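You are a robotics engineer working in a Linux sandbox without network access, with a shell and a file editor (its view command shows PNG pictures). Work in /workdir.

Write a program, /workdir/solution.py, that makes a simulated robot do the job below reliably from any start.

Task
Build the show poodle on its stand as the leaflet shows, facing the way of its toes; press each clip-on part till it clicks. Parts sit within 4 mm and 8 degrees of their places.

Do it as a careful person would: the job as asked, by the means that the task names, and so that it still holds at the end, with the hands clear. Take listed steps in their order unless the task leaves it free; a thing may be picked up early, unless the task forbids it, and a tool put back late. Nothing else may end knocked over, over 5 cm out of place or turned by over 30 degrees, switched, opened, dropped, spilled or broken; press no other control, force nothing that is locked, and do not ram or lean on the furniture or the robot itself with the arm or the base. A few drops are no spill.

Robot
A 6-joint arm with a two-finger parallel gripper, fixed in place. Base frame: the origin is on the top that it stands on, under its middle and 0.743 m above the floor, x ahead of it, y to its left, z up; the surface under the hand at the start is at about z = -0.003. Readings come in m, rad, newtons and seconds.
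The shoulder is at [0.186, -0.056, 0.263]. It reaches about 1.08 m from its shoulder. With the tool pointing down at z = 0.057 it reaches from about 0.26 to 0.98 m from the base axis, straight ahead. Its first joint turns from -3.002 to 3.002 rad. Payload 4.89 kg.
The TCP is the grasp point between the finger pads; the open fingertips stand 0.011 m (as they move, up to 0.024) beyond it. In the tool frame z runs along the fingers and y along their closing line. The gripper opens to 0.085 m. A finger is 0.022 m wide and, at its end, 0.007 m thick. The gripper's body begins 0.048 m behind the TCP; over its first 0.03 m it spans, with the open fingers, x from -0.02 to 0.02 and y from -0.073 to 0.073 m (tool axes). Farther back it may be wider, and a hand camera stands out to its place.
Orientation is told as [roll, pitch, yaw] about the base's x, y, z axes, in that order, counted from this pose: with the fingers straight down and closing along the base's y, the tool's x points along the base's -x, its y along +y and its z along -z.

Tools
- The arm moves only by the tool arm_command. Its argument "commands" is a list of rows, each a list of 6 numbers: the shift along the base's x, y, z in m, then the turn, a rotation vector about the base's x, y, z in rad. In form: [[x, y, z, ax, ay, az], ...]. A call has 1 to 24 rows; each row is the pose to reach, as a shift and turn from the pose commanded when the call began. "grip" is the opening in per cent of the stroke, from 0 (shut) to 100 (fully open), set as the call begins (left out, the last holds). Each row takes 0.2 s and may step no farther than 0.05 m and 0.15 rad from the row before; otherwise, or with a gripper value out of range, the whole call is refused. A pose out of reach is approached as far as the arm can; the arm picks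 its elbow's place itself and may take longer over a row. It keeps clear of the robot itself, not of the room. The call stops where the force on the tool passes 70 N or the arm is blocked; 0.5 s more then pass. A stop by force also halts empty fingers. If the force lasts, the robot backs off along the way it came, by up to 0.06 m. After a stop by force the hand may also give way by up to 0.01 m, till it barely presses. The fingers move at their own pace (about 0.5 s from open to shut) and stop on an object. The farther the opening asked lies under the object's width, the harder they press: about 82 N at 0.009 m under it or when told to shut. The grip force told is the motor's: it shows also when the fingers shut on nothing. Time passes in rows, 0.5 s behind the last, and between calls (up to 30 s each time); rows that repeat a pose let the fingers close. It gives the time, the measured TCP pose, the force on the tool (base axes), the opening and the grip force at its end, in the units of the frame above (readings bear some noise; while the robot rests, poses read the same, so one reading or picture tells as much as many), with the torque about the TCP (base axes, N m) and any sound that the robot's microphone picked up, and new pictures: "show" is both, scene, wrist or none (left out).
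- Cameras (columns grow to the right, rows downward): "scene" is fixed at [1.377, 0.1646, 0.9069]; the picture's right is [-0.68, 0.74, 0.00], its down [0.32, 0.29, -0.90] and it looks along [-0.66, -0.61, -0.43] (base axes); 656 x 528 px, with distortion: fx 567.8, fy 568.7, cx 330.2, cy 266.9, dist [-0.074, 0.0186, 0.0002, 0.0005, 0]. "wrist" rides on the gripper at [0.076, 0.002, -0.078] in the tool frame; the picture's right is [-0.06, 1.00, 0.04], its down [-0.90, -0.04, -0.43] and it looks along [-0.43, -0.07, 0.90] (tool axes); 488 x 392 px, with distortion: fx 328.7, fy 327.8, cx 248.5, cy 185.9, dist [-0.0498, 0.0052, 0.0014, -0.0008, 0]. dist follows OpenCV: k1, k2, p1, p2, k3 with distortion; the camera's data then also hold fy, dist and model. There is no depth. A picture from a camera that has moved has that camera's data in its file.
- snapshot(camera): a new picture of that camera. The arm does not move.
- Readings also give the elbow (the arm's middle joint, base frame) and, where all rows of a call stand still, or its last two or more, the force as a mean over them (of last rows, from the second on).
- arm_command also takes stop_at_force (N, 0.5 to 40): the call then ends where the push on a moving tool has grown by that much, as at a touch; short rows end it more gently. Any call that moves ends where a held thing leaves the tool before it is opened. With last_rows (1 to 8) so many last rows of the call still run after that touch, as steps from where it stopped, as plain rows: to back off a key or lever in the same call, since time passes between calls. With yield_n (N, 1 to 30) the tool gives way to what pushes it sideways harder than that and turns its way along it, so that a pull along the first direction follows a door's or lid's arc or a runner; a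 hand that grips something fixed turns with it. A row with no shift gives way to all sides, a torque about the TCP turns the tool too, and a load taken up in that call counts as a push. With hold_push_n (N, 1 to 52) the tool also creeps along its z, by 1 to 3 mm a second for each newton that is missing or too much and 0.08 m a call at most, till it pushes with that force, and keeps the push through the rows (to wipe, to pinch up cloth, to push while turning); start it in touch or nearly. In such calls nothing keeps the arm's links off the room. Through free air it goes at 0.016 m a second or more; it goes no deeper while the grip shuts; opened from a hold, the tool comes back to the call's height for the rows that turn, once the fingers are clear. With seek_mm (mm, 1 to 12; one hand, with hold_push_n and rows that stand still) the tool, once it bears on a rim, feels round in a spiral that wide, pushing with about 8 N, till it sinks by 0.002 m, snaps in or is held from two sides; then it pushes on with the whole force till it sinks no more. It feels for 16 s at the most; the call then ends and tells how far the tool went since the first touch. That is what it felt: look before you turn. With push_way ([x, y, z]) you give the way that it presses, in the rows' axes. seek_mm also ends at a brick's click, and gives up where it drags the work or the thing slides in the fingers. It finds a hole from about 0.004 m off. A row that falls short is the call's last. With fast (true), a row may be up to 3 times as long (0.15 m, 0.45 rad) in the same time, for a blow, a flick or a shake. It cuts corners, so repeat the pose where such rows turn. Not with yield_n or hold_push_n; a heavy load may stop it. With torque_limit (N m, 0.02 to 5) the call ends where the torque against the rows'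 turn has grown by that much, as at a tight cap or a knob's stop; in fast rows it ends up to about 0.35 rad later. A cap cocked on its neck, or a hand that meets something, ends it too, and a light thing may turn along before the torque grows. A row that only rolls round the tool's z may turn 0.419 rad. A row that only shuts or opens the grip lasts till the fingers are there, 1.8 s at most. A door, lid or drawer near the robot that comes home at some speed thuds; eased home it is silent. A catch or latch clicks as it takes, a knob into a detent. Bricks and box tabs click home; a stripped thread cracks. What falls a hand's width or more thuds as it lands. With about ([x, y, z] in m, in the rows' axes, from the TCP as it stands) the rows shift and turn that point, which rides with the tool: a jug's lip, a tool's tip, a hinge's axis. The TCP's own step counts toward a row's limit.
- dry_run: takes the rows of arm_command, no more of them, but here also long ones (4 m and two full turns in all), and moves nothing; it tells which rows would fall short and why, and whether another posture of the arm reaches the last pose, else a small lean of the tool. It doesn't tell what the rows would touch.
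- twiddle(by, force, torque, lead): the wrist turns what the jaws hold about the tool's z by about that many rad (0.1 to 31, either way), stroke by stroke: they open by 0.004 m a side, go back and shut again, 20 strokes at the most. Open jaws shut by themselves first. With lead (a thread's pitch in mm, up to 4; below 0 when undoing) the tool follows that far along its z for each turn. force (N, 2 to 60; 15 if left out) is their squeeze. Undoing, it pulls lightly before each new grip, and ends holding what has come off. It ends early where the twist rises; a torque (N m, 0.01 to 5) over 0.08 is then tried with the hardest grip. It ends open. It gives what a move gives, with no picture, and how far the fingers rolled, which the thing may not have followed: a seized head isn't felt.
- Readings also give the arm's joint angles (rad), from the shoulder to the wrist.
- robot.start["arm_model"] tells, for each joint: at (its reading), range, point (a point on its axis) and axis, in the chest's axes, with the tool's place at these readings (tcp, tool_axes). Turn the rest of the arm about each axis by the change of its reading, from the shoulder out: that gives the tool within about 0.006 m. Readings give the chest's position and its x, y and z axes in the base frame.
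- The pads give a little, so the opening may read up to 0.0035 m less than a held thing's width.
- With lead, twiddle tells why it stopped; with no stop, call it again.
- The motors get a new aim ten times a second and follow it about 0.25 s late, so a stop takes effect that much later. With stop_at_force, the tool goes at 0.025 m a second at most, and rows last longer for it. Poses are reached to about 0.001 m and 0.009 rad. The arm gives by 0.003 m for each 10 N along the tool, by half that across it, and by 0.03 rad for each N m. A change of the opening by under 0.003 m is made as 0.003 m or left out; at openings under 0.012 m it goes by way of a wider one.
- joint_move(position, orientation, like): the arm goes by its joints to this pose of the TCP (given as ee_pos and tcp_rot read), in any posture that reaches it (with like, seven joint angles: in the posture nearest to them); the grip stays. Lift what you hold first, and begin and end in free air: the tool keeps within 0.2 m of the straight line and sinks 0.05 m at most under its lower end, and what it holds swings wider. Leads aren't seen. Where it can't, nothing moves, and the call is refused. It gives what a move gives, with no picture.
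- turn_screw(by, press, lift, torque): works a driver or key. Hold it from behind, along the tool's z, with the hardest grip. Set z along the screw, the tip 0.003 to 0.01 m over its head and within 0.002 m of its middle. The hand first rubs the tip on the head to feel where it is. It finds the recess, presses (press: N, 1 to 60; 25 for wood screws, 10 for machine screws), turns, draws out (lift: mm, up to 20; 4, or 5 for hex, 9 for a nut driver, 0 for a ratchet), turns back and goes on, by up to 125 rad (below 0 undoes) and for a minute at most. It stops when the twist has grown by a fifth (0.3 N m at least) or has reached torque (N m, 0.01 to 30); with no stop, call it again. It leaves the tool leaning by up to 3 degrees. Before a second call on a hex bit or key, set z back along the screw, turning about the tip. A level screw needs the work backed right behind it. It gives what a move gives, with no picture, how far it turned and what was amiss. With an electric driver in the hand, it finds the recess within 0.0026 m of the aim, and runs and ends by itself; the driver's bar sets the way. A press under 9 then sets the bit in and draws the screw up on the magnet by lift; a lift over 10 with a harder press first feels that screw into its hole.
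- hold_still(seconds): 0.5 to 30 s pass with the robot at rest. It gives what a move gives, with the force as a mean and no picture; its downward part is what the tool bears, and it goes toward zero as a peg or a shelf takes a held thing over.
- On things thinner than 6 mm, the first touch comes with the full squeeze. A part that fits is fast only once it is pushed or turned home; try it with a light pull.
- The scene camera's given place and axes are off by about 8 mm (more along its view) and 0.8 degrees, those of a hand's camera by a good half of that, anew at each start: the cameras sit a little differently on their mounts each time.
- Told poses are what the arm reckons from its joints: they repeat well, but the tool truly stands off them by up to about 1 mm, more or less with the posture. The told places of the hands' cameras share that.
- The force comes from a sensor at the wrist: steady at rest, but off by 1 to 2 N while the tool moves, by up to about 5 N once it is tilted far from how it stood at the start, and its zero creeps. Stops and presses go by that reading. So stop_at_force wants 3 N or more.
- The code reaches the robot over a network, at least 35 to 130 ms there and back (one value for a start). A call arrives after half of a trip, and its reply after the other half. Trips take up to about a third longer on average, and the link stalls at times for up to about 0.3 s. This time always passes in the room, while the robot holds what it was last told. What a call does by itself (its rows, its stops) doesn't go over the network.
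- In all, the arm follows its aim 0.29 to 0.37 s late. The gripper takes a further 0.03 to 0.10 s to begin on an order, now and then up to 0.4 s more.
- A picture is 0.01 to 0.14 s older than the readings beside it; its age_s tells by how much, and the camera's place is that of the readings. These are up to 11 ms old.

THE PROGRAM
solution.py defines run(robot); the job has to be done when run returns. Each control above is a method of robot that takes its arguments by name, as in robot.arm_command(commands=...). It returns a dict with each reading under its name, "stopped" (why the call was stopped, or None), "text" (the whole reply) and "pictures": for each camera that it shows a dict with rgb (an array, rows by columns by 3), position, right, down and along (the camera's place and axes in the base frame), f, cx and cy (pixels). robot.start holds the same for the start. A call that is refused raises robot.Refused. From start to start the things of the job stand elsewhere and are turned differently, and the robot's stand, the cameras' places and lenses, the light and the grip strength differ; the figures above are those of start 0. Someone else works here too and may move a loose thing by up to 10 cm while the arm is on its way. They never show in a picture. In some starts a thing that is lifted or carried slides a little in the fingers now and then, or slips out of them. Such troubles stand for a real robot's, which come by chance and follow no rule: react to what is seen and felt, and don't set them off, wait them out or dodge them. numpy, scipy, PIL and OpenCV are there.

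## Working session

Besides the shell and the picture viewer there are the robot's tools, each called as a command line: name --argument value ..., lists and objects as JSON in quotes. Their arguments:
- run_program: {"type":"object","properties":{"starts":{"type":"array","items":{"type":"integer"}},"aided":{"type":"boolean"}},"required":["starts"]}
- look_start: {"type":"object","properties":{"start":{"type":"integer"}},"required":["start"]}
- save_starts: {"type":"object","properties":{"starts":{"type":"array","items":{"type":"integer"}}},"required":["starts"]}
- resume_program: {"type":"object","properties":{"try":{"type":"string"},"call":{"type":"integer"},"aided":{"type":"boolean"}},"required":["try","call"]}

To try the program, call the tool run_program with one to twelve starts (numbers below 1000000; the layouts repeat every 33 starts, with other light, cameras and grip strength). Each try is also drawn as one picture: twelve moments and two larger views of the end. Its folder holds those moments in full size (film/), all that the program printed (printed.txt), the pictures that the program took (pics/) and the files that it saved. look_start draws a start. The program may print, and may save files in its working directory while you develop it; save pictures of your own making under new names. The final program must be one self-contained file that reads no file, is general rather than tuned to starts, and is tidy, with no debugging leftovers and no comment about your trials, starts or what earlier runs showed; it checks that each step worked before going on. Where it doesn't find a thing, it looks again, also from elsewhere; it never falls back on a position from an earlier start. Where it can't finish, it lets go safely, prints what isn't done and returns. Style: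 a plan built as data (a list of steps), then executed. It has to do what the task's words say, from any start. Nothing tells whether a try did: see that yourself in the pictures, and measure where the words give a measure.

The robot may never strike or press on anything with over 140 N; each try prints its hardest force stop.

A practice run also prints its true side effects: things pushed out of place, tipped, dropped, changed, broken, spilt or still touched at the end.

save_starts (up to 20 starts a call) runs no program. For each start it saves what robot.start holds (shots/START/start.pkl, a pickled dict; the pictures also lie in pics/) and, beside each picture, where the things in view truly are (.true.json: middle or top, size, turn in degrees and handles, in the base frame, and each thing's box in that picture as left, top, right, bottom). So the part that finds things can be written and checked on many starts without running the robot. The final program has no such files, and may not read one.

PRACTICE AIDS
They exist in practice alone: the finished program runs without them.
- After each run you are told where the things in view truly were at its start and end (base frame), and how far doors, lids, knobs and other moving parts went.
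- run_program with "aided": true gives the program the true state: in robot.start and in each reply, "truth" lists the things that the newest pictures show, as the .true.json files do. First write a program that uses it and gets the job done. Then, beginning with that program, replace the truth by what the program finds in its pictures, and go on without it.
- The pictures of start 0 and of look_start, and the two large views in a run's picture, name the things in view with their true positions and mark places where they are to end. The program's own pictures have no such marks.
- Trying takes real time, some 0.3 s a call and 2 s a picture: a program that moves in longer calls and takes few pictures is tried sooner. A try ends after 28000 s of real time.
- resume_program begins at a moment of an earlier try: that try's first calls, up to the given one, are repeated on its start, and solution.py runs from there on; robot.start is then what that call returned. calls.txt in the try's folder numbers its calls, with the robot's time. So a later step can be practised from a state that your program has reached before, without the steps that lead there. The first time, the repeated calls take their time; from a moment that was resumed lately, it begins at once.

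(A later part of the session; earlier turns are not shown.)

```bash
cd /workdir && cat src/46_arm.py src/00_head.py && cat dev/build.sh dev/ed.py
```

```text
class Dropped(Trouble):
    """The held part has left the fingers."""

    def __init__(self, thing):
        super().__init__(f"the {thing.kind.name} slipped out of the fingers")
        self.thing = thing


class Arm:
    """Moves the robot clear of what the room holds. `load` is the held thing, in the tool frame."""

    GIVE = np.array([0.15, 0.15, 0.38]) * MM  # for each newton
    BERTH = 0.02  # kept from everything on the way
    SIDESTEPS = [np.zeros(3)] + [0.025 * heading(angle) for angle in np.arange(8) * np.pi / 4]

    def __init__(self, robot, room):
        self.robot, self.room = robot, room
        self.reading = robot.start
        self.linkage, self.camera = Linkage(robot.start), Camera()
        self.load, self.clicks, self.stride = None, 0, 0.048
        self.mount = self.pose.inverse() @ self.picture().told

    @property
    def pose(self):
        return Pose(self.reading["ee_pos"], Rotation.from_euler("xyz", self.reading["tcp_rot"]).as_matrix() @ TOOL_DOWN)

    @property
    def gap(self):
        return min(self.reading["finger_gap"], STROKE)

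    @property
    def force(self):
        return np.array(self.reading["contact_force"])

    @property
    def joints(self):
        solved = self.linkage.joints(self.pose, 0)
        return np.delete(self.reading["joint angles"], 2) if solved is None else solved

    @property
    def held(self):
        thing = self.load.at(self.pose @ self.load.pose)
        if thing.kind.soft:
            thing.squash(self.pose.R[:, 1], self.gap + 0.5 * MM)
        return thing

    def picture(self):
        view = View(self.robot.snapshot(camera="wrist")["pictures"]["wrist"], self.camera)
        view.add_screen(fingers(self.pose, self.gap))
        if self.room.leaflet:
            view.add_screen(self.room.leaflet)
        return view

    def command(self, rows, **options):
        try:
            self.reading = self.robot.arm_command(commands=rows, **options)
        except self.robot.Refused as refusal:
            raise Trouble(f"a move was refused ({refusal})") from refusal
        self.clicks += any(sound in str(self.reading.get("heard")) for sound in ("snap", "click"))
        if self.load and self.reading["grasp_force"] < 3:
            thing, self.load = self.load.at(self.held.pose), None
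            raise Dropped(thing)
        return not self.reading["stopped"]

    def rest(self, rows=2, **options):
        return self.command([[0.0] * 6] * rows, **options)

    def grip(self, gap):
        self.rest(3, grip=float(np.clip(100 * gap / STROKE, 0, 100)))

    def follow(self, poses, step=0.048, **options):
        """Goes straight from pose to pose; tells whether it got there without a stop."""
        start = self.pose
        path = rows_through(start, poses, step) + poses[-1:]
        for first in range(0, len(path), 21):
            part = path[first:first + 21]
            if not self.command(as_commands(start, part), **options) or length(part[-1].p - self.pose.p) > 0.02:
                return False
            start = part[-1]
        return True

    def feel_to(self, goal, step, force):
        """Goes gently to the goal, on past mere brushes; False if something stands in the way."""
        idle = self.force
        for _ in range(3):
            if self.follow([goal], step, stop_at_force=force) or length(goal.p - self.pose.p) < 1.5 * MM:
                return True
            if length(self.force - idle) > force:
                break
        return False

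    def settle(self, goal, tolerance):
        """Takes out what is left between the tool and its goal; False if it bears on something."""
        idle = self.force
        for _ in range(3):
            if length(goal.p - self.pose.p) < tolerance and length(rotvec_of(goal.R @ self.pose.R.T)) < 0.005:
                break
            self.follow([goal], 0.01)
            if length(self.force - idle) > 3.5:
                return False
        return True

    def shift(self, shift):
        self.follow([self.pose.shifted(shift)], 0.01)

    def push(self, idle, force, lowest):
        """Pushes straight down, bit by bit, up to this force over the `idle` reading or till it clicks."""
        clicks = self.clicks
        for _ in range(25):
            felt = self.force - idle
            if self.clicks > clicks or felt[2] > force or self.pose.p[2] < lowest:
                break
            self.shift(self.GIVE * np.r_[felt[:2], -np.clip(force - felt[2], 3, 7)])

    def ease(self, idle):
        """Gives way till hardly any force is left on the tool."""
        for _ in range(4):
            if length(self.force - idle) < 2.5:
                break
            self.shift(self.GIVE * (self.force - idle))

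    def allows(self, poses):
        """Whether the robot can go through these poses without meeting itself."""
        chosen = [poses[k] for k in np.unique(np.linspace(0, len(poses) - 1, 24).round().astype(int))]
        try:
            return "would fall short" not in self.robot.dry_run(commands=as_commands(self.pose, chosen))
        except self.robot.Refused:
            return False

    def clearance(self, tool, gap, obstacles):
        """The least spare room round hand and arm at this pose; the pads may come near the floor."""
        joints = self.linkage.joints(tool, 0)
        if joints is None:
            return -1.0
        pads, rest = obstacles.above(tool, gap, obstacles.floor)
        return min(8 * pads, rest, obstacles.to_hand(tool, gap), obstacles.to_links(self.linkage.chain(joints)[1]))

    def raised(self, pose, height):
        """Joint angles for the pose lifted to this height, drawn to mid-reach as far as need be."""
        lifted = pose.shifted(EZ * max(height - pose.p[2], 0))
        outward = (lifted.p - self.linkage.TOOL * pose.R[:, 2] - self.linkage.base) * [1, 1, 0]
        for share in np.linspace(0, 1, 11):
            joints = self.linkage.joints(lifted.shifted(share * (0.5 * unit(outward) - outward)), 0.025)
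            if joints is not None:
                return joints
        return None

    def ascent(self, pose, heights, free):
        """A free way up from the pose through as many of the heights as can be; it steps aside where it must."""
        path = [pose]
        for height in heights:
            options = ((self.raised(path[-1].shifted(aside), height), berth)
                       for berth in (self.BERTH, 0.01, 0.003) for aside in self.SIDESTEPS)
            options = ((self.linkage.chain(joints)[0], berth) for joints, berth in options if joints is not None)
            higher = next((option for option, berth in options if free([path[-1], option], berth)), None)
            if higher is None:
                break
            path.append(higher)
        return path[1:]

    def route(self, goal, gap):
        """A free way to the goal, as low as the things on the bench allow, or None."""
        start, obstacles, gap = self.pose, self.room.obstacles(), max(gap, self.gap)
        if self.linkage.joints(goal) is None:
            return None

        def spare(pose):
            room = self.clearance(pose, gap, obstacles)
            return min(room, obstacles.to_load(self.load.at(pose @ self.load.pose))) if self.load else room

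        ends = [(pose, max(spare(pose), -0.01)) for pose in (start, goal)]

        def free(poses, berth=self.BERTH):
            return all(spare(pose) > min([berth] + [room - 0.002 + 0.12 * length(pose.p - end.p) for end, room in ends])
                       for pose in rows_through(poses[0], poses[1:], 0.025))

        low, high = sorted((start.p[2], goal.p[2]))
        heights = high + 0.035 * np.arange(np.ceil((low - high) / 0.035), max((0.52 - high) / 0.035, 1))
        up, down = (self.ascent(pose, heights, free) for pose in (start, goal))
        levels = [level for level in range(min(len(up), len(down))) if heights[level] >= high]
        for level, detour in [(level, False) for level in levels] + [(level, True) for level in levels[-3:]]:
            stops = [self.linkage.joints(pose, 0) for pose in (up[level], down[level])]
            if detour:
                stops[1:1] = [np.r_[stop[0], 0.1, 1.45, 1.55, np.pi / 2, stop[5]] for stop in stops]
            across = [up[level]] + [pose for pair in itertools.pairwise(stops) for pose in self.linkage.sweep(*pair)]
            path = up[:level] + across + down[:level][::-1] + [goal]
            path = [pose for before, pose in zip([start] + path, path) if not pose.matches(before)] or [goal]
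            if free(across) and self.allows(path):
                return path
        return None

    def travel(self, goal, gap=None):
        """Goes to the goal through free air, opening to `gap` on the way; False if there is no way."""
        path = self.route(goal, gap or 0)
        if path is None:
            return False
        if not self.follow(path, self.stride, **({} if gap is None else {"grip": float(100 * gap / STROKE)})):
            self.stride = 0.015
            raise Trouble(f"the arm was stopped on its way ({self.reading['stopped']})")
        return True

    def rise(self, height):
        """Goes up to this height, as straight as the reach allows."""
        joints = self.raised(self.pose, height)
        return self.follow([self.pose.shifted(0.02 * EZ)] if joints is None else self.linkage.sweep(self.joints, joints))

    def effort(self, goal):
        """The largest turn of a joint on the way to the goal; infinite if it is out of reach."""
        joints = self.linkage.joints(goal)
        return np.inf if joints is None else np.abs(joints - self.joints).max()

    def eye_pose(self, target, distance, azimuth, slant):
        """The tool pose that aims the camera at the target, towards `azimuth` and `slant` off plumb."""
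        along = np.sin(slant) * heading(azimuth) - np.cos(slant) * EZ
        right = heading(azimuth + np.pi / 2)
        return Pose(target - distance * along, np.c_[right, np.cross(along, right), along]) @ self.mount.inverse()

    def look(self, target, distance, count, slants=(0.35, 0.6, 0.85), known=(), subject=None):
        """Pictures of the target from directions well apart from each other and from `known` views."""
        obstacles, blockers = self.room.obstacles(), self.room.obstacles(subject).tree
        options = []
        for azimuth, slant, extra in itertools.product(np.arange(16) * np.pi / 8, slants, (0, 0.05, 0.12, 0.2)):
            tool = self.eye_pose(target, distance + extra, azimuth, slant)
            if self.clearance(tool, STROKE, obstacles) > 0.018:
                way = unit(tool(self.mount.p) - target)
                sight = blockers.query(target + np.arange(0.035, distance + extra, 0.01)[:, None] * way)[0].min()
                options.append((tool, way, -4 * extra - 50 * max(0.018 - sight, 0)))
        views = []
        while options and len(views) < count:
            ways = [view.pose.p - target for view in (*known, *views)]
            options.sort(key=lambda option: option[2] - 0.08 * self.effort(option[0])
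                         + min([1.2] + [angle_between(option[1], way) for way in ways]))
            if self.travel(options.pop()[0], None if self.load else STROKE):
                views.append(self.picture())
                if self.load:
                    views[-1].add_screen(self.held)
        return views


"""Builds the show poodle on its stand, as its leaflet shows.

The hand camera surveys the bench and is calibrated on what it sees. Parts are found by fitting
the outlines of their shapes to the pictures. A part that lies is first stood up on a free spot;
then it is taken from above, measured in the hand, set on its pin and pressed home.
"""
import itertools
from collections import namedtuple
from contextlib import suppress
from functools import cached_property

import cv2
import numpy as np
from scipy import ndimage
from scipy.spatial import ConvexHull, cKDTree
from scipy.spatial.transform import Rotation

MM = 0.001
EX, EY, EZ = np.eye(3)
TOOL_DOWN = np.diag([-1.0, 1.0, -1.0])


class Trouble(Exception):
    """Something did not work out; it may be tried again."""


class Lost(Exception):
    """Something that the job needs is nowhere to be seen."""


def best_first(entries):
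    """Tuples that begin with a score, sorted."""
    return sorted(entries, key=lambda entry: -entry[0])


# ---------------------------------------------------------------------------------- geometry

def unit(v):
    v = np.asarray(v, float)
    return v / np.maximum(length(v), 1e-12)[..., None]


def length(v):
    return np.sqrt(np.einsum("...i,...i", v, v))


def turn(rotvec):
    return Rotation.from_rotvec(rotvec).as_matrix()


def rotvec_of(matrix):
    return Rotation.from_matrix(matrix).as_rotvec()


def heading(angle):
    return np.array([np.cos(angle), np.sin(angle), 0.0])


def bearing(v):
    return float(np.arctan2(v[1], v[0]))


def angle_between(a, b):
    return float(np.arccos(np.clip(unit(a) @ unit(b), -1, 1)))


def swing(a, b):
    """The shortest rotation that takes direction a to direction b."""
    axis = np.cross(a, b)
    if length(axis) < 1e-9:
        axis = np.cross(a, EX if abs(unit(a)[0]) < 0.9 else EY)
    return turn(unit(axis) * angle_between(a, b))


class Pose:
    """A rigid transform."""

    def __init__(self, p=(0, 0, 0), R=None):
        self.p = np.array(p, float)
        self.R = np.eye(3) if R is None else np.array(R, float)

    def __matmul__(self, other):
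        return Pose(self.p + self.R @ other.p, self.R @ other.R)

    def __call__(self, points):
        return np.asarray(points) @ self.R.T + self.p

    def inverse(self):
        return Pose(-self.R.T @ self.p, self.R.T)

    def shifted(self, shift):
        return Pose(self.p + shift, self.R)

    def matches(self, other):
        return length(self.p - other.p) < 1e-5 and np.abs(self.R - other.R).max() < 1e-5

    def towards(self, other, share):
        return Pose(self.p + share * (other.p - self.p), turn(share * rotvec_of(other.R @ self.R.T)) @ self.R)


#!/bin/bash
# usage: build.sh final | build.sh [LAST] [RUN STEP]
cd /workdir
if [ "$1" = final ]; then cat src/*.py > solution.py; exit; fi
R=None; [ -n "$2" ] && R="('$2',$3)" && python3 -c "import pickle;print('resume call',pickle.load(open('runs/$2/state$3.pkl','rb'))['n'])"
(cat src/*.py; echo; echo "LAST=${1:-18}; RESUME=$R"; echo 'HOOKS=r"""'; cat dev/hooks.py $EXTRA; echo '"""'; cat dev/debug.py) > solution.py
python3 -c "import solution"
def sub(path, old, new):
    path='/workdir/'+path
    s=open(path).read(); assert s.count(old)==1,(path,old,s.count(old)); open(path,'w').write(s.replace(old,new))
def between(path, first, last, new):
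    "replace from `first` up to (not including) `last`"
    path='/workdir/'+path
    s=open(path).read(); assert s.count(first)==1,(path,first,s.count(first)); a=s.index(first); b=s.index(last,a+1) if last else len(s); open(path,'w').write(s[:a]+new+s[b:])
```

```bash
cd /workdir && cat src/10_solids.py src/15_parts.py src/20_vision.py
```

```text
# ------------------------------------------------------------------------------------ shapes

class Piece:
    """A convex piece of a shape, given in mm. With `facing` it is the flat mouth of a bore."""

    def __init__(self, points, colour, facing=None):
        self.points = np.asarray(points, float) * MM
        self.colour = colour
        self.facing = facing
        self.centre = (self.points.min(0) + self.points.max(0)) / 2
        self.radius = length(self.points - self.centre).max()

    @cached_property
    def planes(self):
        return np.unique(ConvexHull(self.points).equations.round(6), axis=0)


def lathe(profile, colour, at=(0, 0, 0), axis=EZ, facing=None, sides=32):
    """A turned piece from its (height, radius) pairs."""
    angles = np.arange(sides) * 2 * np.pi / sides
    rings = [np.c_[r * np.cos(angles), r * np.sin(angles), np.full(sides, z)] for z, r in profile]
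    return Piece(np.vstack(rings) @ swing(EZ, axis).T + at, colour, facing)


def ball(radius, half_height, middle, colour, low=-np.inf, high=np.inf, at=(0, 0, 0), rings=11):
    """A spheroid round height `middle`, cut off at the heights `low` and `high`."""
    ends = np.arcsin(np.clip((np.array([low, high]) - middle) / half_height, -0.999, 0.999))
    return lathe([(middle + half_height * np.sin(a), radius * np.cos(a)) for a in np.linspace(*ends, rings)], colour, at)


def pin(radius, low, high, colour="steel", at=(0, 0, 0)):
    return lathe([(low, radius), (high - radius, radius), (high, radius / 2)], colour, at, sides=16)


def mouth(radius, height, side):
    return lathe([(height, radius)], "bore", facing=side * EZ)


def block(xs, ys, zs, colour):
    return Piece(list(itertools.product(xs, ys, zs)), colour)


def joined(pieces):
    return Piece(np.vstack([piece.points for piece in pieces]) / MM, pieces[0].colour)


class Kind:
    """A sort of part: upright, its axis is z and its underside lies at z = 0.

    grip: height (mm) at which it is taken; aside: how far (mm) off the pads' middle; leans: angles
    (degrees) of its axis in its ways of resting; jaws: closing directions (degrees), where it is not
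    round; clips: whether it clicks; reversible: whether it is alike at both ends.
    """

    def __init__(self, name, pieces, grip=0, leans=(0,), aside=0, jaws=None, clips=False, reversible=False):
        self.name, self.pieces, self.grip, self.aside = name, pieces, grip * MM, aside * MM
        self.leans, self.jaws, self.clips, self.reversible = leans, jaws, clips, reversible
        self.colour = pieces[0].colour
        self.soft = self.colour == "yellow"
        self.bead = self.soft and not reversible  # its outline hardly tells where its bore is
        self.points = np.vstack([piece.points for piece in pieces])
        self.centre = (self.points.min(0) + self.points.max(0)) / 2
        self.radius = length(self.points - self.centre).max()

    @cached_property
    def cloud(self):
        """Points all over the surface, a few mm apart."""
        points, spacing = [], max(2.5 * MM, self.radius / 30)
        for piece in self.pieces:
            if piece.facing is None:
                for a, b, c in piece.points[ConvexHull(piece.points).simplices]:
                    shares = np.linspace(0, 1, int(max(length(b - a), length(c - a), length(c - b)) * 1.5 / spacing) + 2)
                    u, v = (grid.reshape(-1, 1) for grid in np.meshgrid(shares, shares))
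                    points.append(a + u * (b - a) + u * v * (c - b))
        points = np.vstack(points)
        return points[np.unique((points / spacing).round(), axis=0, return_index=True)[1]]


def stand_pieces():
    pieces = [joined([lathe([(3.2, 15), (15, 15)], "plate", (x, y, 0)) for x in (-89.6, 89.6) for y in (-39.7, 39.7)])]
    for x, y in FEET:
        pieces += [lathe([(15, 12), (19.6, 13.8), (30, 9.8), (32.5, 9)], "pink", (x, y, 0)), pin(3, 32.5, 82, at=(x, y, 0))]
        pieces += [ball(5.35, 5.35, 19.3, "pink", at=(x + ahead, y + aside, 0), rings=7)
                   for ahead, aside in ((15.6, 0), (12.8, 7), (12.8, -7))]
    return pieces


def body_pieces():
    sections = [(-83.5, 7, 6, 38), (-80, 15, 13, 37.5), (-72, 24, 19.5, 36.5), (-58, 27.5, 22.5, 36), (-40, 26, 21, 37.2),
                (-20, 22.5, 18.4, 39), (0, 24.2, 21.4, 36.5), (20, 27, 24.6, 34.3), (40, 28.6, 25, 34.6),
                (58, 28.5, 25, 35), (72, 24.3, 22, 36), (80, 17.6, 16.5, 36.4), (85.3, 9.5, 7, 37)]
    angles = np.arange(32) * np.pi / 16
    rings = [np.c_[np.full(32, x), wide * np.cos(angles), z + high * np.sin(angles)] for x, wide, high, z in sections]
    return ([Piece(np.vstack(rings[a:b + 1]), "pink") for a, b in ((6, 12), (5, 6), (4, 5), (0, 4))]
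            + [lathe([(0, 10.8), (30, 10.8)], "pink", (x, y, 0)) for x, y in FEET]
            + [lathe([(45, 16), (57.5, 16)], "pink", (58, 0, 0)), pin(4, 57.5, 115.5, "post", (58, 0, 0)),
               lathe([(45, 8.7), (57.5, 8.7)], "pink", (-68, 0, 0)), pin(2.6, 57.5, 70.5, "post", (-68, 0, 0))])


def head_pieces():
    return [lathe([(0, 14.4), (8.7, 21), (20, 23), (32, 20.2), (39.8, 13.2)], "pink"),
            lathe([(10, 13.4), (52.2, 8.55)], "pink", (0, 0, 15.4), EX), block((-5, 5), (-41, 41), (0, 2.6), "pink"),
            pin(2.6, 39.8, 52), pin(2.6, 2.6, 20.6, at=(0, 36, 0)), pin(2.6, 2.6, 20.6, at=(0, -36, 0)),
            ball(4, 4, 18.4, "steel", at=(53.2, 0, 0), rings=7)]


def leg_pieces(thigh):
    return [lathe(thigh, "pink"), lathe([(0, 8.6), thigh[0]], "pink"), pin(3.6, 62, 74.4, "pink"), mouth(3.4, 0, -1)]


def ring_pieces(outside, bore, height):
    return [outside, mouth(bore, height, 1), mouth(bore, 0, -1)]


FEET = ((-55, 18), (-55, -18), (55, 18), (55, -18))
STAND = Kind("stand", stand_pieces(), jaws=())
CUFF = Kind("ankle cuff", ring_pieces(ball(16.9, 18.3, 14, "yellow", 0, 28), 3.3, 28), 14, (0, 90), reversible=True)
HIND_LEG = Kind("hind leg", leg_pieces([(27.2, 8.6), (43.5, 15.25), (54.2, 16.6), (62.2, 13.9)]), 50, (0, 82), clips=True)
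FORELEG = Kind("foreleg", leg_pieces([(26.4, 8.6), (58.2, 11), (62.1, 10.6)]), 50, (0, 88), clips=True)
BODY = Kind("body", body_pieces(), 36, jaws=(90, -90))
NECK = Kind("neck", ring_pieces(lathe([(0, 11), (42, 11)], "pink"), 4.35, 42), 25, (0, 90), reversible=True)
MANE = Kind("mane ring", ring_pieces(ball(29.15, 16.75, 11, "yellow", 0, 22), 11.5, 22), 11, reversible=True)
COLLAR = Kind("collar", ring_pieces(lathe([(0, 16.55), (11, 16.55)], "red"), 11.5, 11), 7, (0, 90), reversible=True)
HEAD = Kind("head", head_pieces(), 20, jaws=(63, -63, 117, -117), clips=True)
EAR = Kind("ear", [ball(12.1, 21.9, 16.4, "yellow", 0), mouth(3, 0, -1)], 18, (0, 88), aside=4, clips=True)
TOPKNOT = Kind("topknot", [ball(21.4, 16.1, 12, "yellow", 0), mouth(3, 0, -1)], 12, (0, 180), clips=True)
TAIL = Kind("tail", [lathe([(0, 7.05), (19.7, 6.6), (36, 5.1)], "pink"), pin(2.6, 36, 47), mouth(3, 0, -1)], 21, (0, 91),
            clips=True)
POMPOM = Kind("pompom", [ball(14.6, 14.2, 10.65, "yellow", 0), mouth(3, 0, -1)], 10.65, (0, 180), clips=True)


class Thing:
    """A part of some kind, at a pose and in the kit's size."""

    def __init__(self, kind, pose, scale=1.0):
        self.kind, self.pose, self.scale = kind, pose, scale
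        self.pieces = kind.pieces

    def at(self, pose):
        return Thing(self.kind, pose, self.scale)

    def world(self, points):
        return self.pose(np.asarray(points) * self.scale)

    def local(self, points):
        return self.pose.inverse()(points) / self.scale

    @property
    def centre(self):
        return self.world(self.kind.centre)

    @property
    def axis(self):
        return self.pose.R[:, 2]

    @property
    def cloud(self):
        return self.world(self.kind.cloud)

    def nudge(self, shift, rotvec=(0, 0, 0), growth=0.0):
        centre, R = self.centre + shift, turn(rotvec) @ self.pose.R
        self.scale += growth
        self.pose = Pose(centre - R @ self.kind.centre * self.scale, R)

    def squash(self, way, width):
        """Flattens the outline along `way`, as fingers that are `width` apart do to a soft part."""
        way = self.pose.R.T @ way
        share = np.clip(1 - width / (np.ptp(self.kind.points @ way) * self.scale), 0, 0.12)
        self.pieces = [Piece((piece.points - share * np.outer((piece.points - self.kind.centre) @ way, way)) / MM,
                             piece.colour, piece.facing) for piece in self.kind.pieces]

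    def shows_in(self, view):
        return bool(view.holds(view.project(self.world(self.kind.points[::8]))).any())

    def overlaps(self, other, eye):
        a, b = self.centre - eye, other.centre - eye
        return angle_between(a, b) < 1.2 * (self.kind.radius / length(a) + other.kind.radius / length(b))

    def contains(self, points, margin=0.0):
        local = self.local(points)
        inside = np.zeros(len(local), bool)
        for piece in self.pieces:
            near = length(local - piece.centre) < piece.radius + margin
            if piece.facing is None and near.any():
                inside[near] |= (local[near] @ piece.planes[:, :3].T + piece.planes[:, 3]).max(1) < margin
        return inside


class Group(Thing):
    """Several things as one, in the frame of the first."""

    def __init__(self, members):
        first = members[0]
        pieces = [Piece(first.local(thing.world(piece.points)) / MM, piece.colour)
                  for thing in members for piece in thing.pieces if piece.facing is None]
        super().__init__(Kind("group", pieces), first.pose, first.scale)
        self.members = members

    def take_along(self):
        """Moves the members to where the group now is."""
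        before = self.members[0].pose
        change = Pose(self.pose.p, turn(rotvec_of(self.pose.R @ before.R.T))) @ Pose(-before.p)
        for thing in self.members:
            thing.pose = change @ thing.pose


# ------------------------------------------------------------------------- pictures, outlines

class Camera:
    """What is learnt about a camera: how it truly sits against its told place, and its white."""

    def __init__(self):
        self.correction = Pose()
        self.white = np.ones(3)


class View:
    """An undistorted picture with its camera's place; `screens` are things that block the sight."""

    def __init__(self, picture, camera):
        self.camera, self.screens = camera, []
        axes = np.array([picture["right"], picture["down"], picture["along"]], float).T
        self.told = Pose(picture["position"], Rotation.from_matrix(axes).as_matrix())
        self.focal = np.array([picture["f"], picture.get("fy", picture["f"])], float)
        self.middle = np.array([picture["cx"], picture["cy"]], float)
        matrix = np.array([[self.focal[0], 0, self.middle[0]], [0, self.focal[1], self.middle[1]], [0, 0, 1]])
        raw = np.ascontiguousarray(picture["rgb"])
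        self.size = np.array(raw.shape[1::-1])
        maps = cv2.initUndistortRectifyMap(matrix, np.array(picture.get("dist", np.zeros(5)), float), None, matrix,
                                           raw.shape[1::-1], cv2.CV_32FC1)
        self.rgb = cv2.remap(raw.astype(np.float32), *maps, cv2.INTER_CUBIC, borderMode=cv2.BORDER_REPLICATE).clip(0)
        self.clear = np.ones(raw.shape[:2], np.uint8)
        self.develop()

    def develop(self):
        """Splits the picture into brightness, warmth and yellow-against-pink."""
        red, green, blue = np.moveaxis(self.rgb / self.camera.white, 2, 0)
        planes = np.dstack([(red + green + blue) / 3, red - (green + blue) / 2, green - 0.3 * red - 0.7 * blue])
        self.planes = cv2.GaussianBlur(planes.astype(np.float32), (0, 0), 0.6)
        self.warmth = self.planes[..., 1] / (self.planes[..., 0] + 10)
        self.warm = np.clip((self.warmth - 0.05) / 0.06, 0, 1)

    @property
    def pose(self):
        return self.told @ self.camera.correction

    def project(self, points):
        local = self.pose.inverse()(points)
        return local[..., :2] / np.maximum(local[..., 2:], 0.005) * self.focal + self.middle

    def rays(self, pixels):
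        flat = (np.asarray(pixels, float) - self.middle) / self.focal
        return unit(np.concatenate([flat, np.ones_like(flat[..., :1])], -1) @ self.pose.R.T)

    def on_level(self, pixels, height):
        rays, origin = self.rays(pixels), self.pose.p
        return origin + rays * (height - origin[2]) / np.minimum(rays[..., 2:], -1e-3)

    def uncovered(self, things, margin=0):
        """1 where none of the things covers the picture."""
        mask = np.ones(self.rgb.shape[:2], np.uint8)
        for thing in things:
            for patch in patches(thing, self):
                cv2.fillConvexPoly(mask, patch.corners.round().astype(np.int32), 0)
        return cv2.erode(mask, None, iterations=margin)

    def add_screen(self, thing):
        self.screens.append(thing)
        self.clear = self.clear & self.uncovered([thing])

    def sees(self, pixels):
        return self.holds(pixels) & (sample(self.clear, pixels) > 0)

    def holds(self, pixels, margin=4):
        return np.all((pixels >= margin) & (pixels < self.size - margin), -1)


def sample(image, pixels):
    """The image's values at these places, which may have any array shape."""
    flat = np.asarray(pixels, np.float32).reshape(-1, 2)
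    rows = len(flat) // 1024 + 1
    padded = np.zeros((rows * 1024, 2), np.float32)
    padded[:len(flat)] = flat.clip(-1e4, 1e4)
    values = cv2.remap(image, padded.reshape(rows, 1024, 2), None, cv2.INTER_LINEAR, borderMode=cv2.BORDER_REPLICATE)
    return values.reshape(rows * 1024, -1)[:len(flat)].reshape(np.shape(pixels)[:-1] + image.shape[2:])


class Patch:
    """The convex patch that one piece of a thing covers in a view."""

    def __init__(self, thing, piece, view):
        self.thing, self.piece = thing, piece
        self.eye = thing.local(view.pose.p)
        pixels = view.project(thing.world(piece.points))
        order = cv2.convexHull(pixels.astype(np.float32), returnPoints=False).ravel()
        self.corners, self.points = pixels[order], piece.points[order]
        self.sides = np.roll(self.corners, -1, 0) - self.corners
        self.normals = unit(self.sides[:, ::-1] * [1, -1])
        self.low, self.high = self.corners.min(0), self.corners.max(0)

    def distance(self, pixels):
        return (pixels @ self.normals.T - (self.normals * self.corners).sum(1)).max(-1)

    def border(self, spacing):
        """Evenly spaced points of the border, in the thing's frame, and their outward normals."""
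        ends = np.cumsum(length(self.sides))
        count = int(np.clip(ends[-1] / spacing, 6, 240))
        along = (np.arange(count) + 0.5) * ends[-1] / count
        side = np.searchsorted(ends, along)
        rest = ((ends[side] - along) / np.maximum(length(self.sides)[side], 1e-9))[:, None]
        return rest * self.points[side] + (1 - rest) * np.roll(self.points, -1, 0)[side], self.normals[side]

    def stands_before(self, points):
        planes = self.piece.planes
        front = planes[planes[:, :3] @ self.eye + planes[:, 3] > 0]
        return (self.thing.local(points) @ front[:, :3].T + front[:, 3]).max(-1, initial=-1) < -0.3 * MM


def patches(thing, view):
    return [Patch(thing, piece, view) for piece in thing.pieces if piece.facing is None]


def outline(thing, view, others=(), spacing=2.5):
    """The thing's edges that this view can show: points in its frame, normals and colours."""
    eye = thing.local(view.pose.p)
    own = patches(thing, view)
    mouths = [Patch(thing, piece, view) for piece in thing.pieces
              if piece.facing is not None and piece.facing @ unit(eye - piece.centre) > 0.4]
    shown = [patch for patch in own + mouths if patch.piece.colour != "steel"]
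    borders = [patch.border(spacing) for patch in shown]
    points, normals = (np.vstack(column) for column in zip(*borders))
    source = np.repeat(np.arange(len(shown)), [len(border[0]) for border in borders])
    colours = np.array([patch.piece.colour for patch in shown])[source]
    world = thing.world(points)
    pixels = view.project(world)
    beside = pixels + normals
    keep = view.holds(pixels) & ((world - view.pose.p) @ view.pose.R[:, 2] > 0.03)
    near = [other for other in others if other is not thing and other.overlaps(thing, view.pose.p)]
    for patch in own + [patch for other in near + view.screens for patch in patches(other, view)]:
        margin = 0.0 if patch.thing is thing else 2.0
        tested = keep & np.all((beside > patch.low - margin) & (beside < patch.high + margin), 1)
        if patch in shown:
            tested &= source != shown.index(patch)
        tested[tested] = patch.distance(beside[tested]) < margin
        if tested.any():
            keep[tested] = (colours[tested] != patch.piece.colour) & ~patch.stands_before(world[tested])
    return points[keep], normals[keep], colours[keep]


Edges = namedtuple("Edges", "points normals pixels weights offsets")


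def find_edges(thing, view, reach, others=()):
    """Looks for the picture's edge within `reach` pixels across each point of the outline."""
    points, normals, colours = outline(thing, view, others)
    pixels = view.project(thing.world(points))
    steps = np.arange(-np.ceil(reach) - 2, np.ceil(reach) + 2.1, 0.5)
    across = pixels[:, None] + steps[:, None] * normals[:, None]
    along = normals[:, None, ::-1] * [1, -1]
    profile = sum(sample(view.planes, across + k * along) for k in (-1, 0, 1)) / 3
    level = ndimage.gaussian_filter1d(profile[..., 0], 4, axis=1, mode="nearest") + 25
    fall = -2 * ndimage.gaussian_filter1d(profile, 1.4, axis=1, order=1, mode="nearest")
    light, warm, yellow = np.moveaxis(fall, 2, 0)
    kind = colours[:, None]
    warm = np.where(kind == "post", -warm, warm)
    coloured = np.sqrt(np.maximum(warm, -0.4 * warm) ** 2 + (0.6 * yellow) ** 2 + (0.14 * light) ** 2)
    strength = np.select([kind == "bore", kind == "plate"], [-0.2 * light - 0.2 * warm, -0.2 * light], coloured).clip(0)
    peak = np.zeros(strength.shape, bool)
    peak[:, 1:-1] = (strength[:, 1:-1] > strength[:, :-2]) & (strength[:, 1:-1] >= strength[:, 2:])
    contrast = strength / level
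    merit = peak * (np.abs(steps) <= reach) * contrast / (contrast + 0.06) * np.exp(-0.7 * (steps / reach) ** 2)
    rows, best = np.arange(len(points)), merit.argmax(1).clip(1, len(steps) - 2)
    before, at, after = (strength[rows, best + k] for k in (-1, 0, 1))
    offsets = steps[best] + (0.25 * (before - after) / np.minimum(before - 2 * at + after, -1e-6)).clip(-0.5, 0.5)
    weights = np.clip((contrast[rows, best] - 0.008) / 0.022, 0, 1) * (merit[rows, best] > 0)
    return Edges(points, normals, pixels + offsets[:, None] * normals, weights, offsets)


def agreement(thing, views, others=()):
    """The share of the thing's outline that lies on edges of the pictures."""
    found = [find_edges(thing, view, 2.5, others) for view in views]
    hits = sum((edges.weights * np.exp(-(edges.offsets / 1.6) ** 4)).sum() for edges in found)
    return hits / max(sum(len(edges.weights) for edges in found), 12)


def adjust(things, views, stiffness, others=(), reaches=(6, 4, 2.5, 2), calibrate=False):
    """Moves the things till their outlines lie on the pictures' edges.

    `stiffness` holds rows that tie each thing's shift and turn to where it was (1 / spread).
    With `calibrate` the things' common size and the camera's mounting are fitted as well.
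    """
    camera = views[0].camera
    count = 6 * len(things)
    origins = [(thing.centre, thing.pose.R) for thing in things]
    for reach in reaches:
        found = [(k, view, find_edges(thing, view, reach, [*things, *others]))
                 for k, thing in enumerate(things) for view in views if thing.shows_in(view)]
        for _ in range(3):
            normal, pull = np.zeros((count + 7, count + 7)), np.zeros(count + 7)
            for k, view, edges in found:
                columns = np.r_[6 * k:6 * k + 6, count:count + 7]
                slopes, errors = edge_errors(things[k], view, edges)
                weights = edges.weights / (1 + (errors / (0.3 * reach)) ** 2)
                normal[np.ix_(columns, columns)] += slopes.T @ (weights[:, None] * slopes)
                pull[columns] -= slopes.T @ (weights * errors)
            for k, (thing, (centre, R)) in enumerate(zip(things, origins)):
                own = slice(6 * k, 6 * k + 6)
                normal[own, own] += stiffness.T @ stiffness
                pull[own] -= stiffness.T @ stiffness @ np.r_[thing.centre - centre, rotvec_of(thing.pose.R @ R.T)]
            shared = np.r_[10, [200] * 3, [100] * 3] ** 2.0
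            normal[count:, count:] += np.diag(shared)
            pull[count:] -= shared * np.r_[things[0].scale - 1, camera.correction.p, rotvec_of(camera.correction.R)]
            size = count + 7 if calibrate else count
            step = np.linalg.solve(normal[:size, :size], pull[:size])
            for k, thing in enumerate(things):
                thing.nudge(step[6 * k:6 * k + 3], step[6 * k + 3:6 * k + 6], step[count] if calibrate else 0)
            if calibrate:
                camera.correction = camera.correction @ Pose(step[-6:-3], turn(step[-3:]))


def edge_errors(thing, view, edges):
    """Pixel errors across the edges, and their slopes by the thing's pose, size and the mounting."""
    pose, world = view.pose, thing.world(edges.points)
    local = pose.inverse()(world)
    scaled = edges.normals * view.focal / local[:, 2:]
    in_camera = np.c_[scaled, -(scaled * local[:, :2]).sum(1) / local[:, 2]]
    slope, arm = in_camera @ pose.R.T, world - thing.centre
    slopes = np.c_[slope, np.cross(arm, slope), (slope * arm).sum(1) / thing.scale, -in_camera, -np.cross(local, in_camera)]
    return slopes, ((view.project(world) - edges.pixels) * edges.normals).sum(1)


def ties(shift, tilt, axes=np.eye(3)):
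    """Stiffness rows for these spreads of shift (m) and turn (rad) along the columns of `axes`."""
    spreads = np.r_[np.broadcast_to(shift, 3), np.broadcast_to(tilt, 3)]
    return np.kron(np.eye(2), axes.T) / spreads[:, None]


LEVEL = ties(0.01, (1e-5, 1e-5, 0.3))
```

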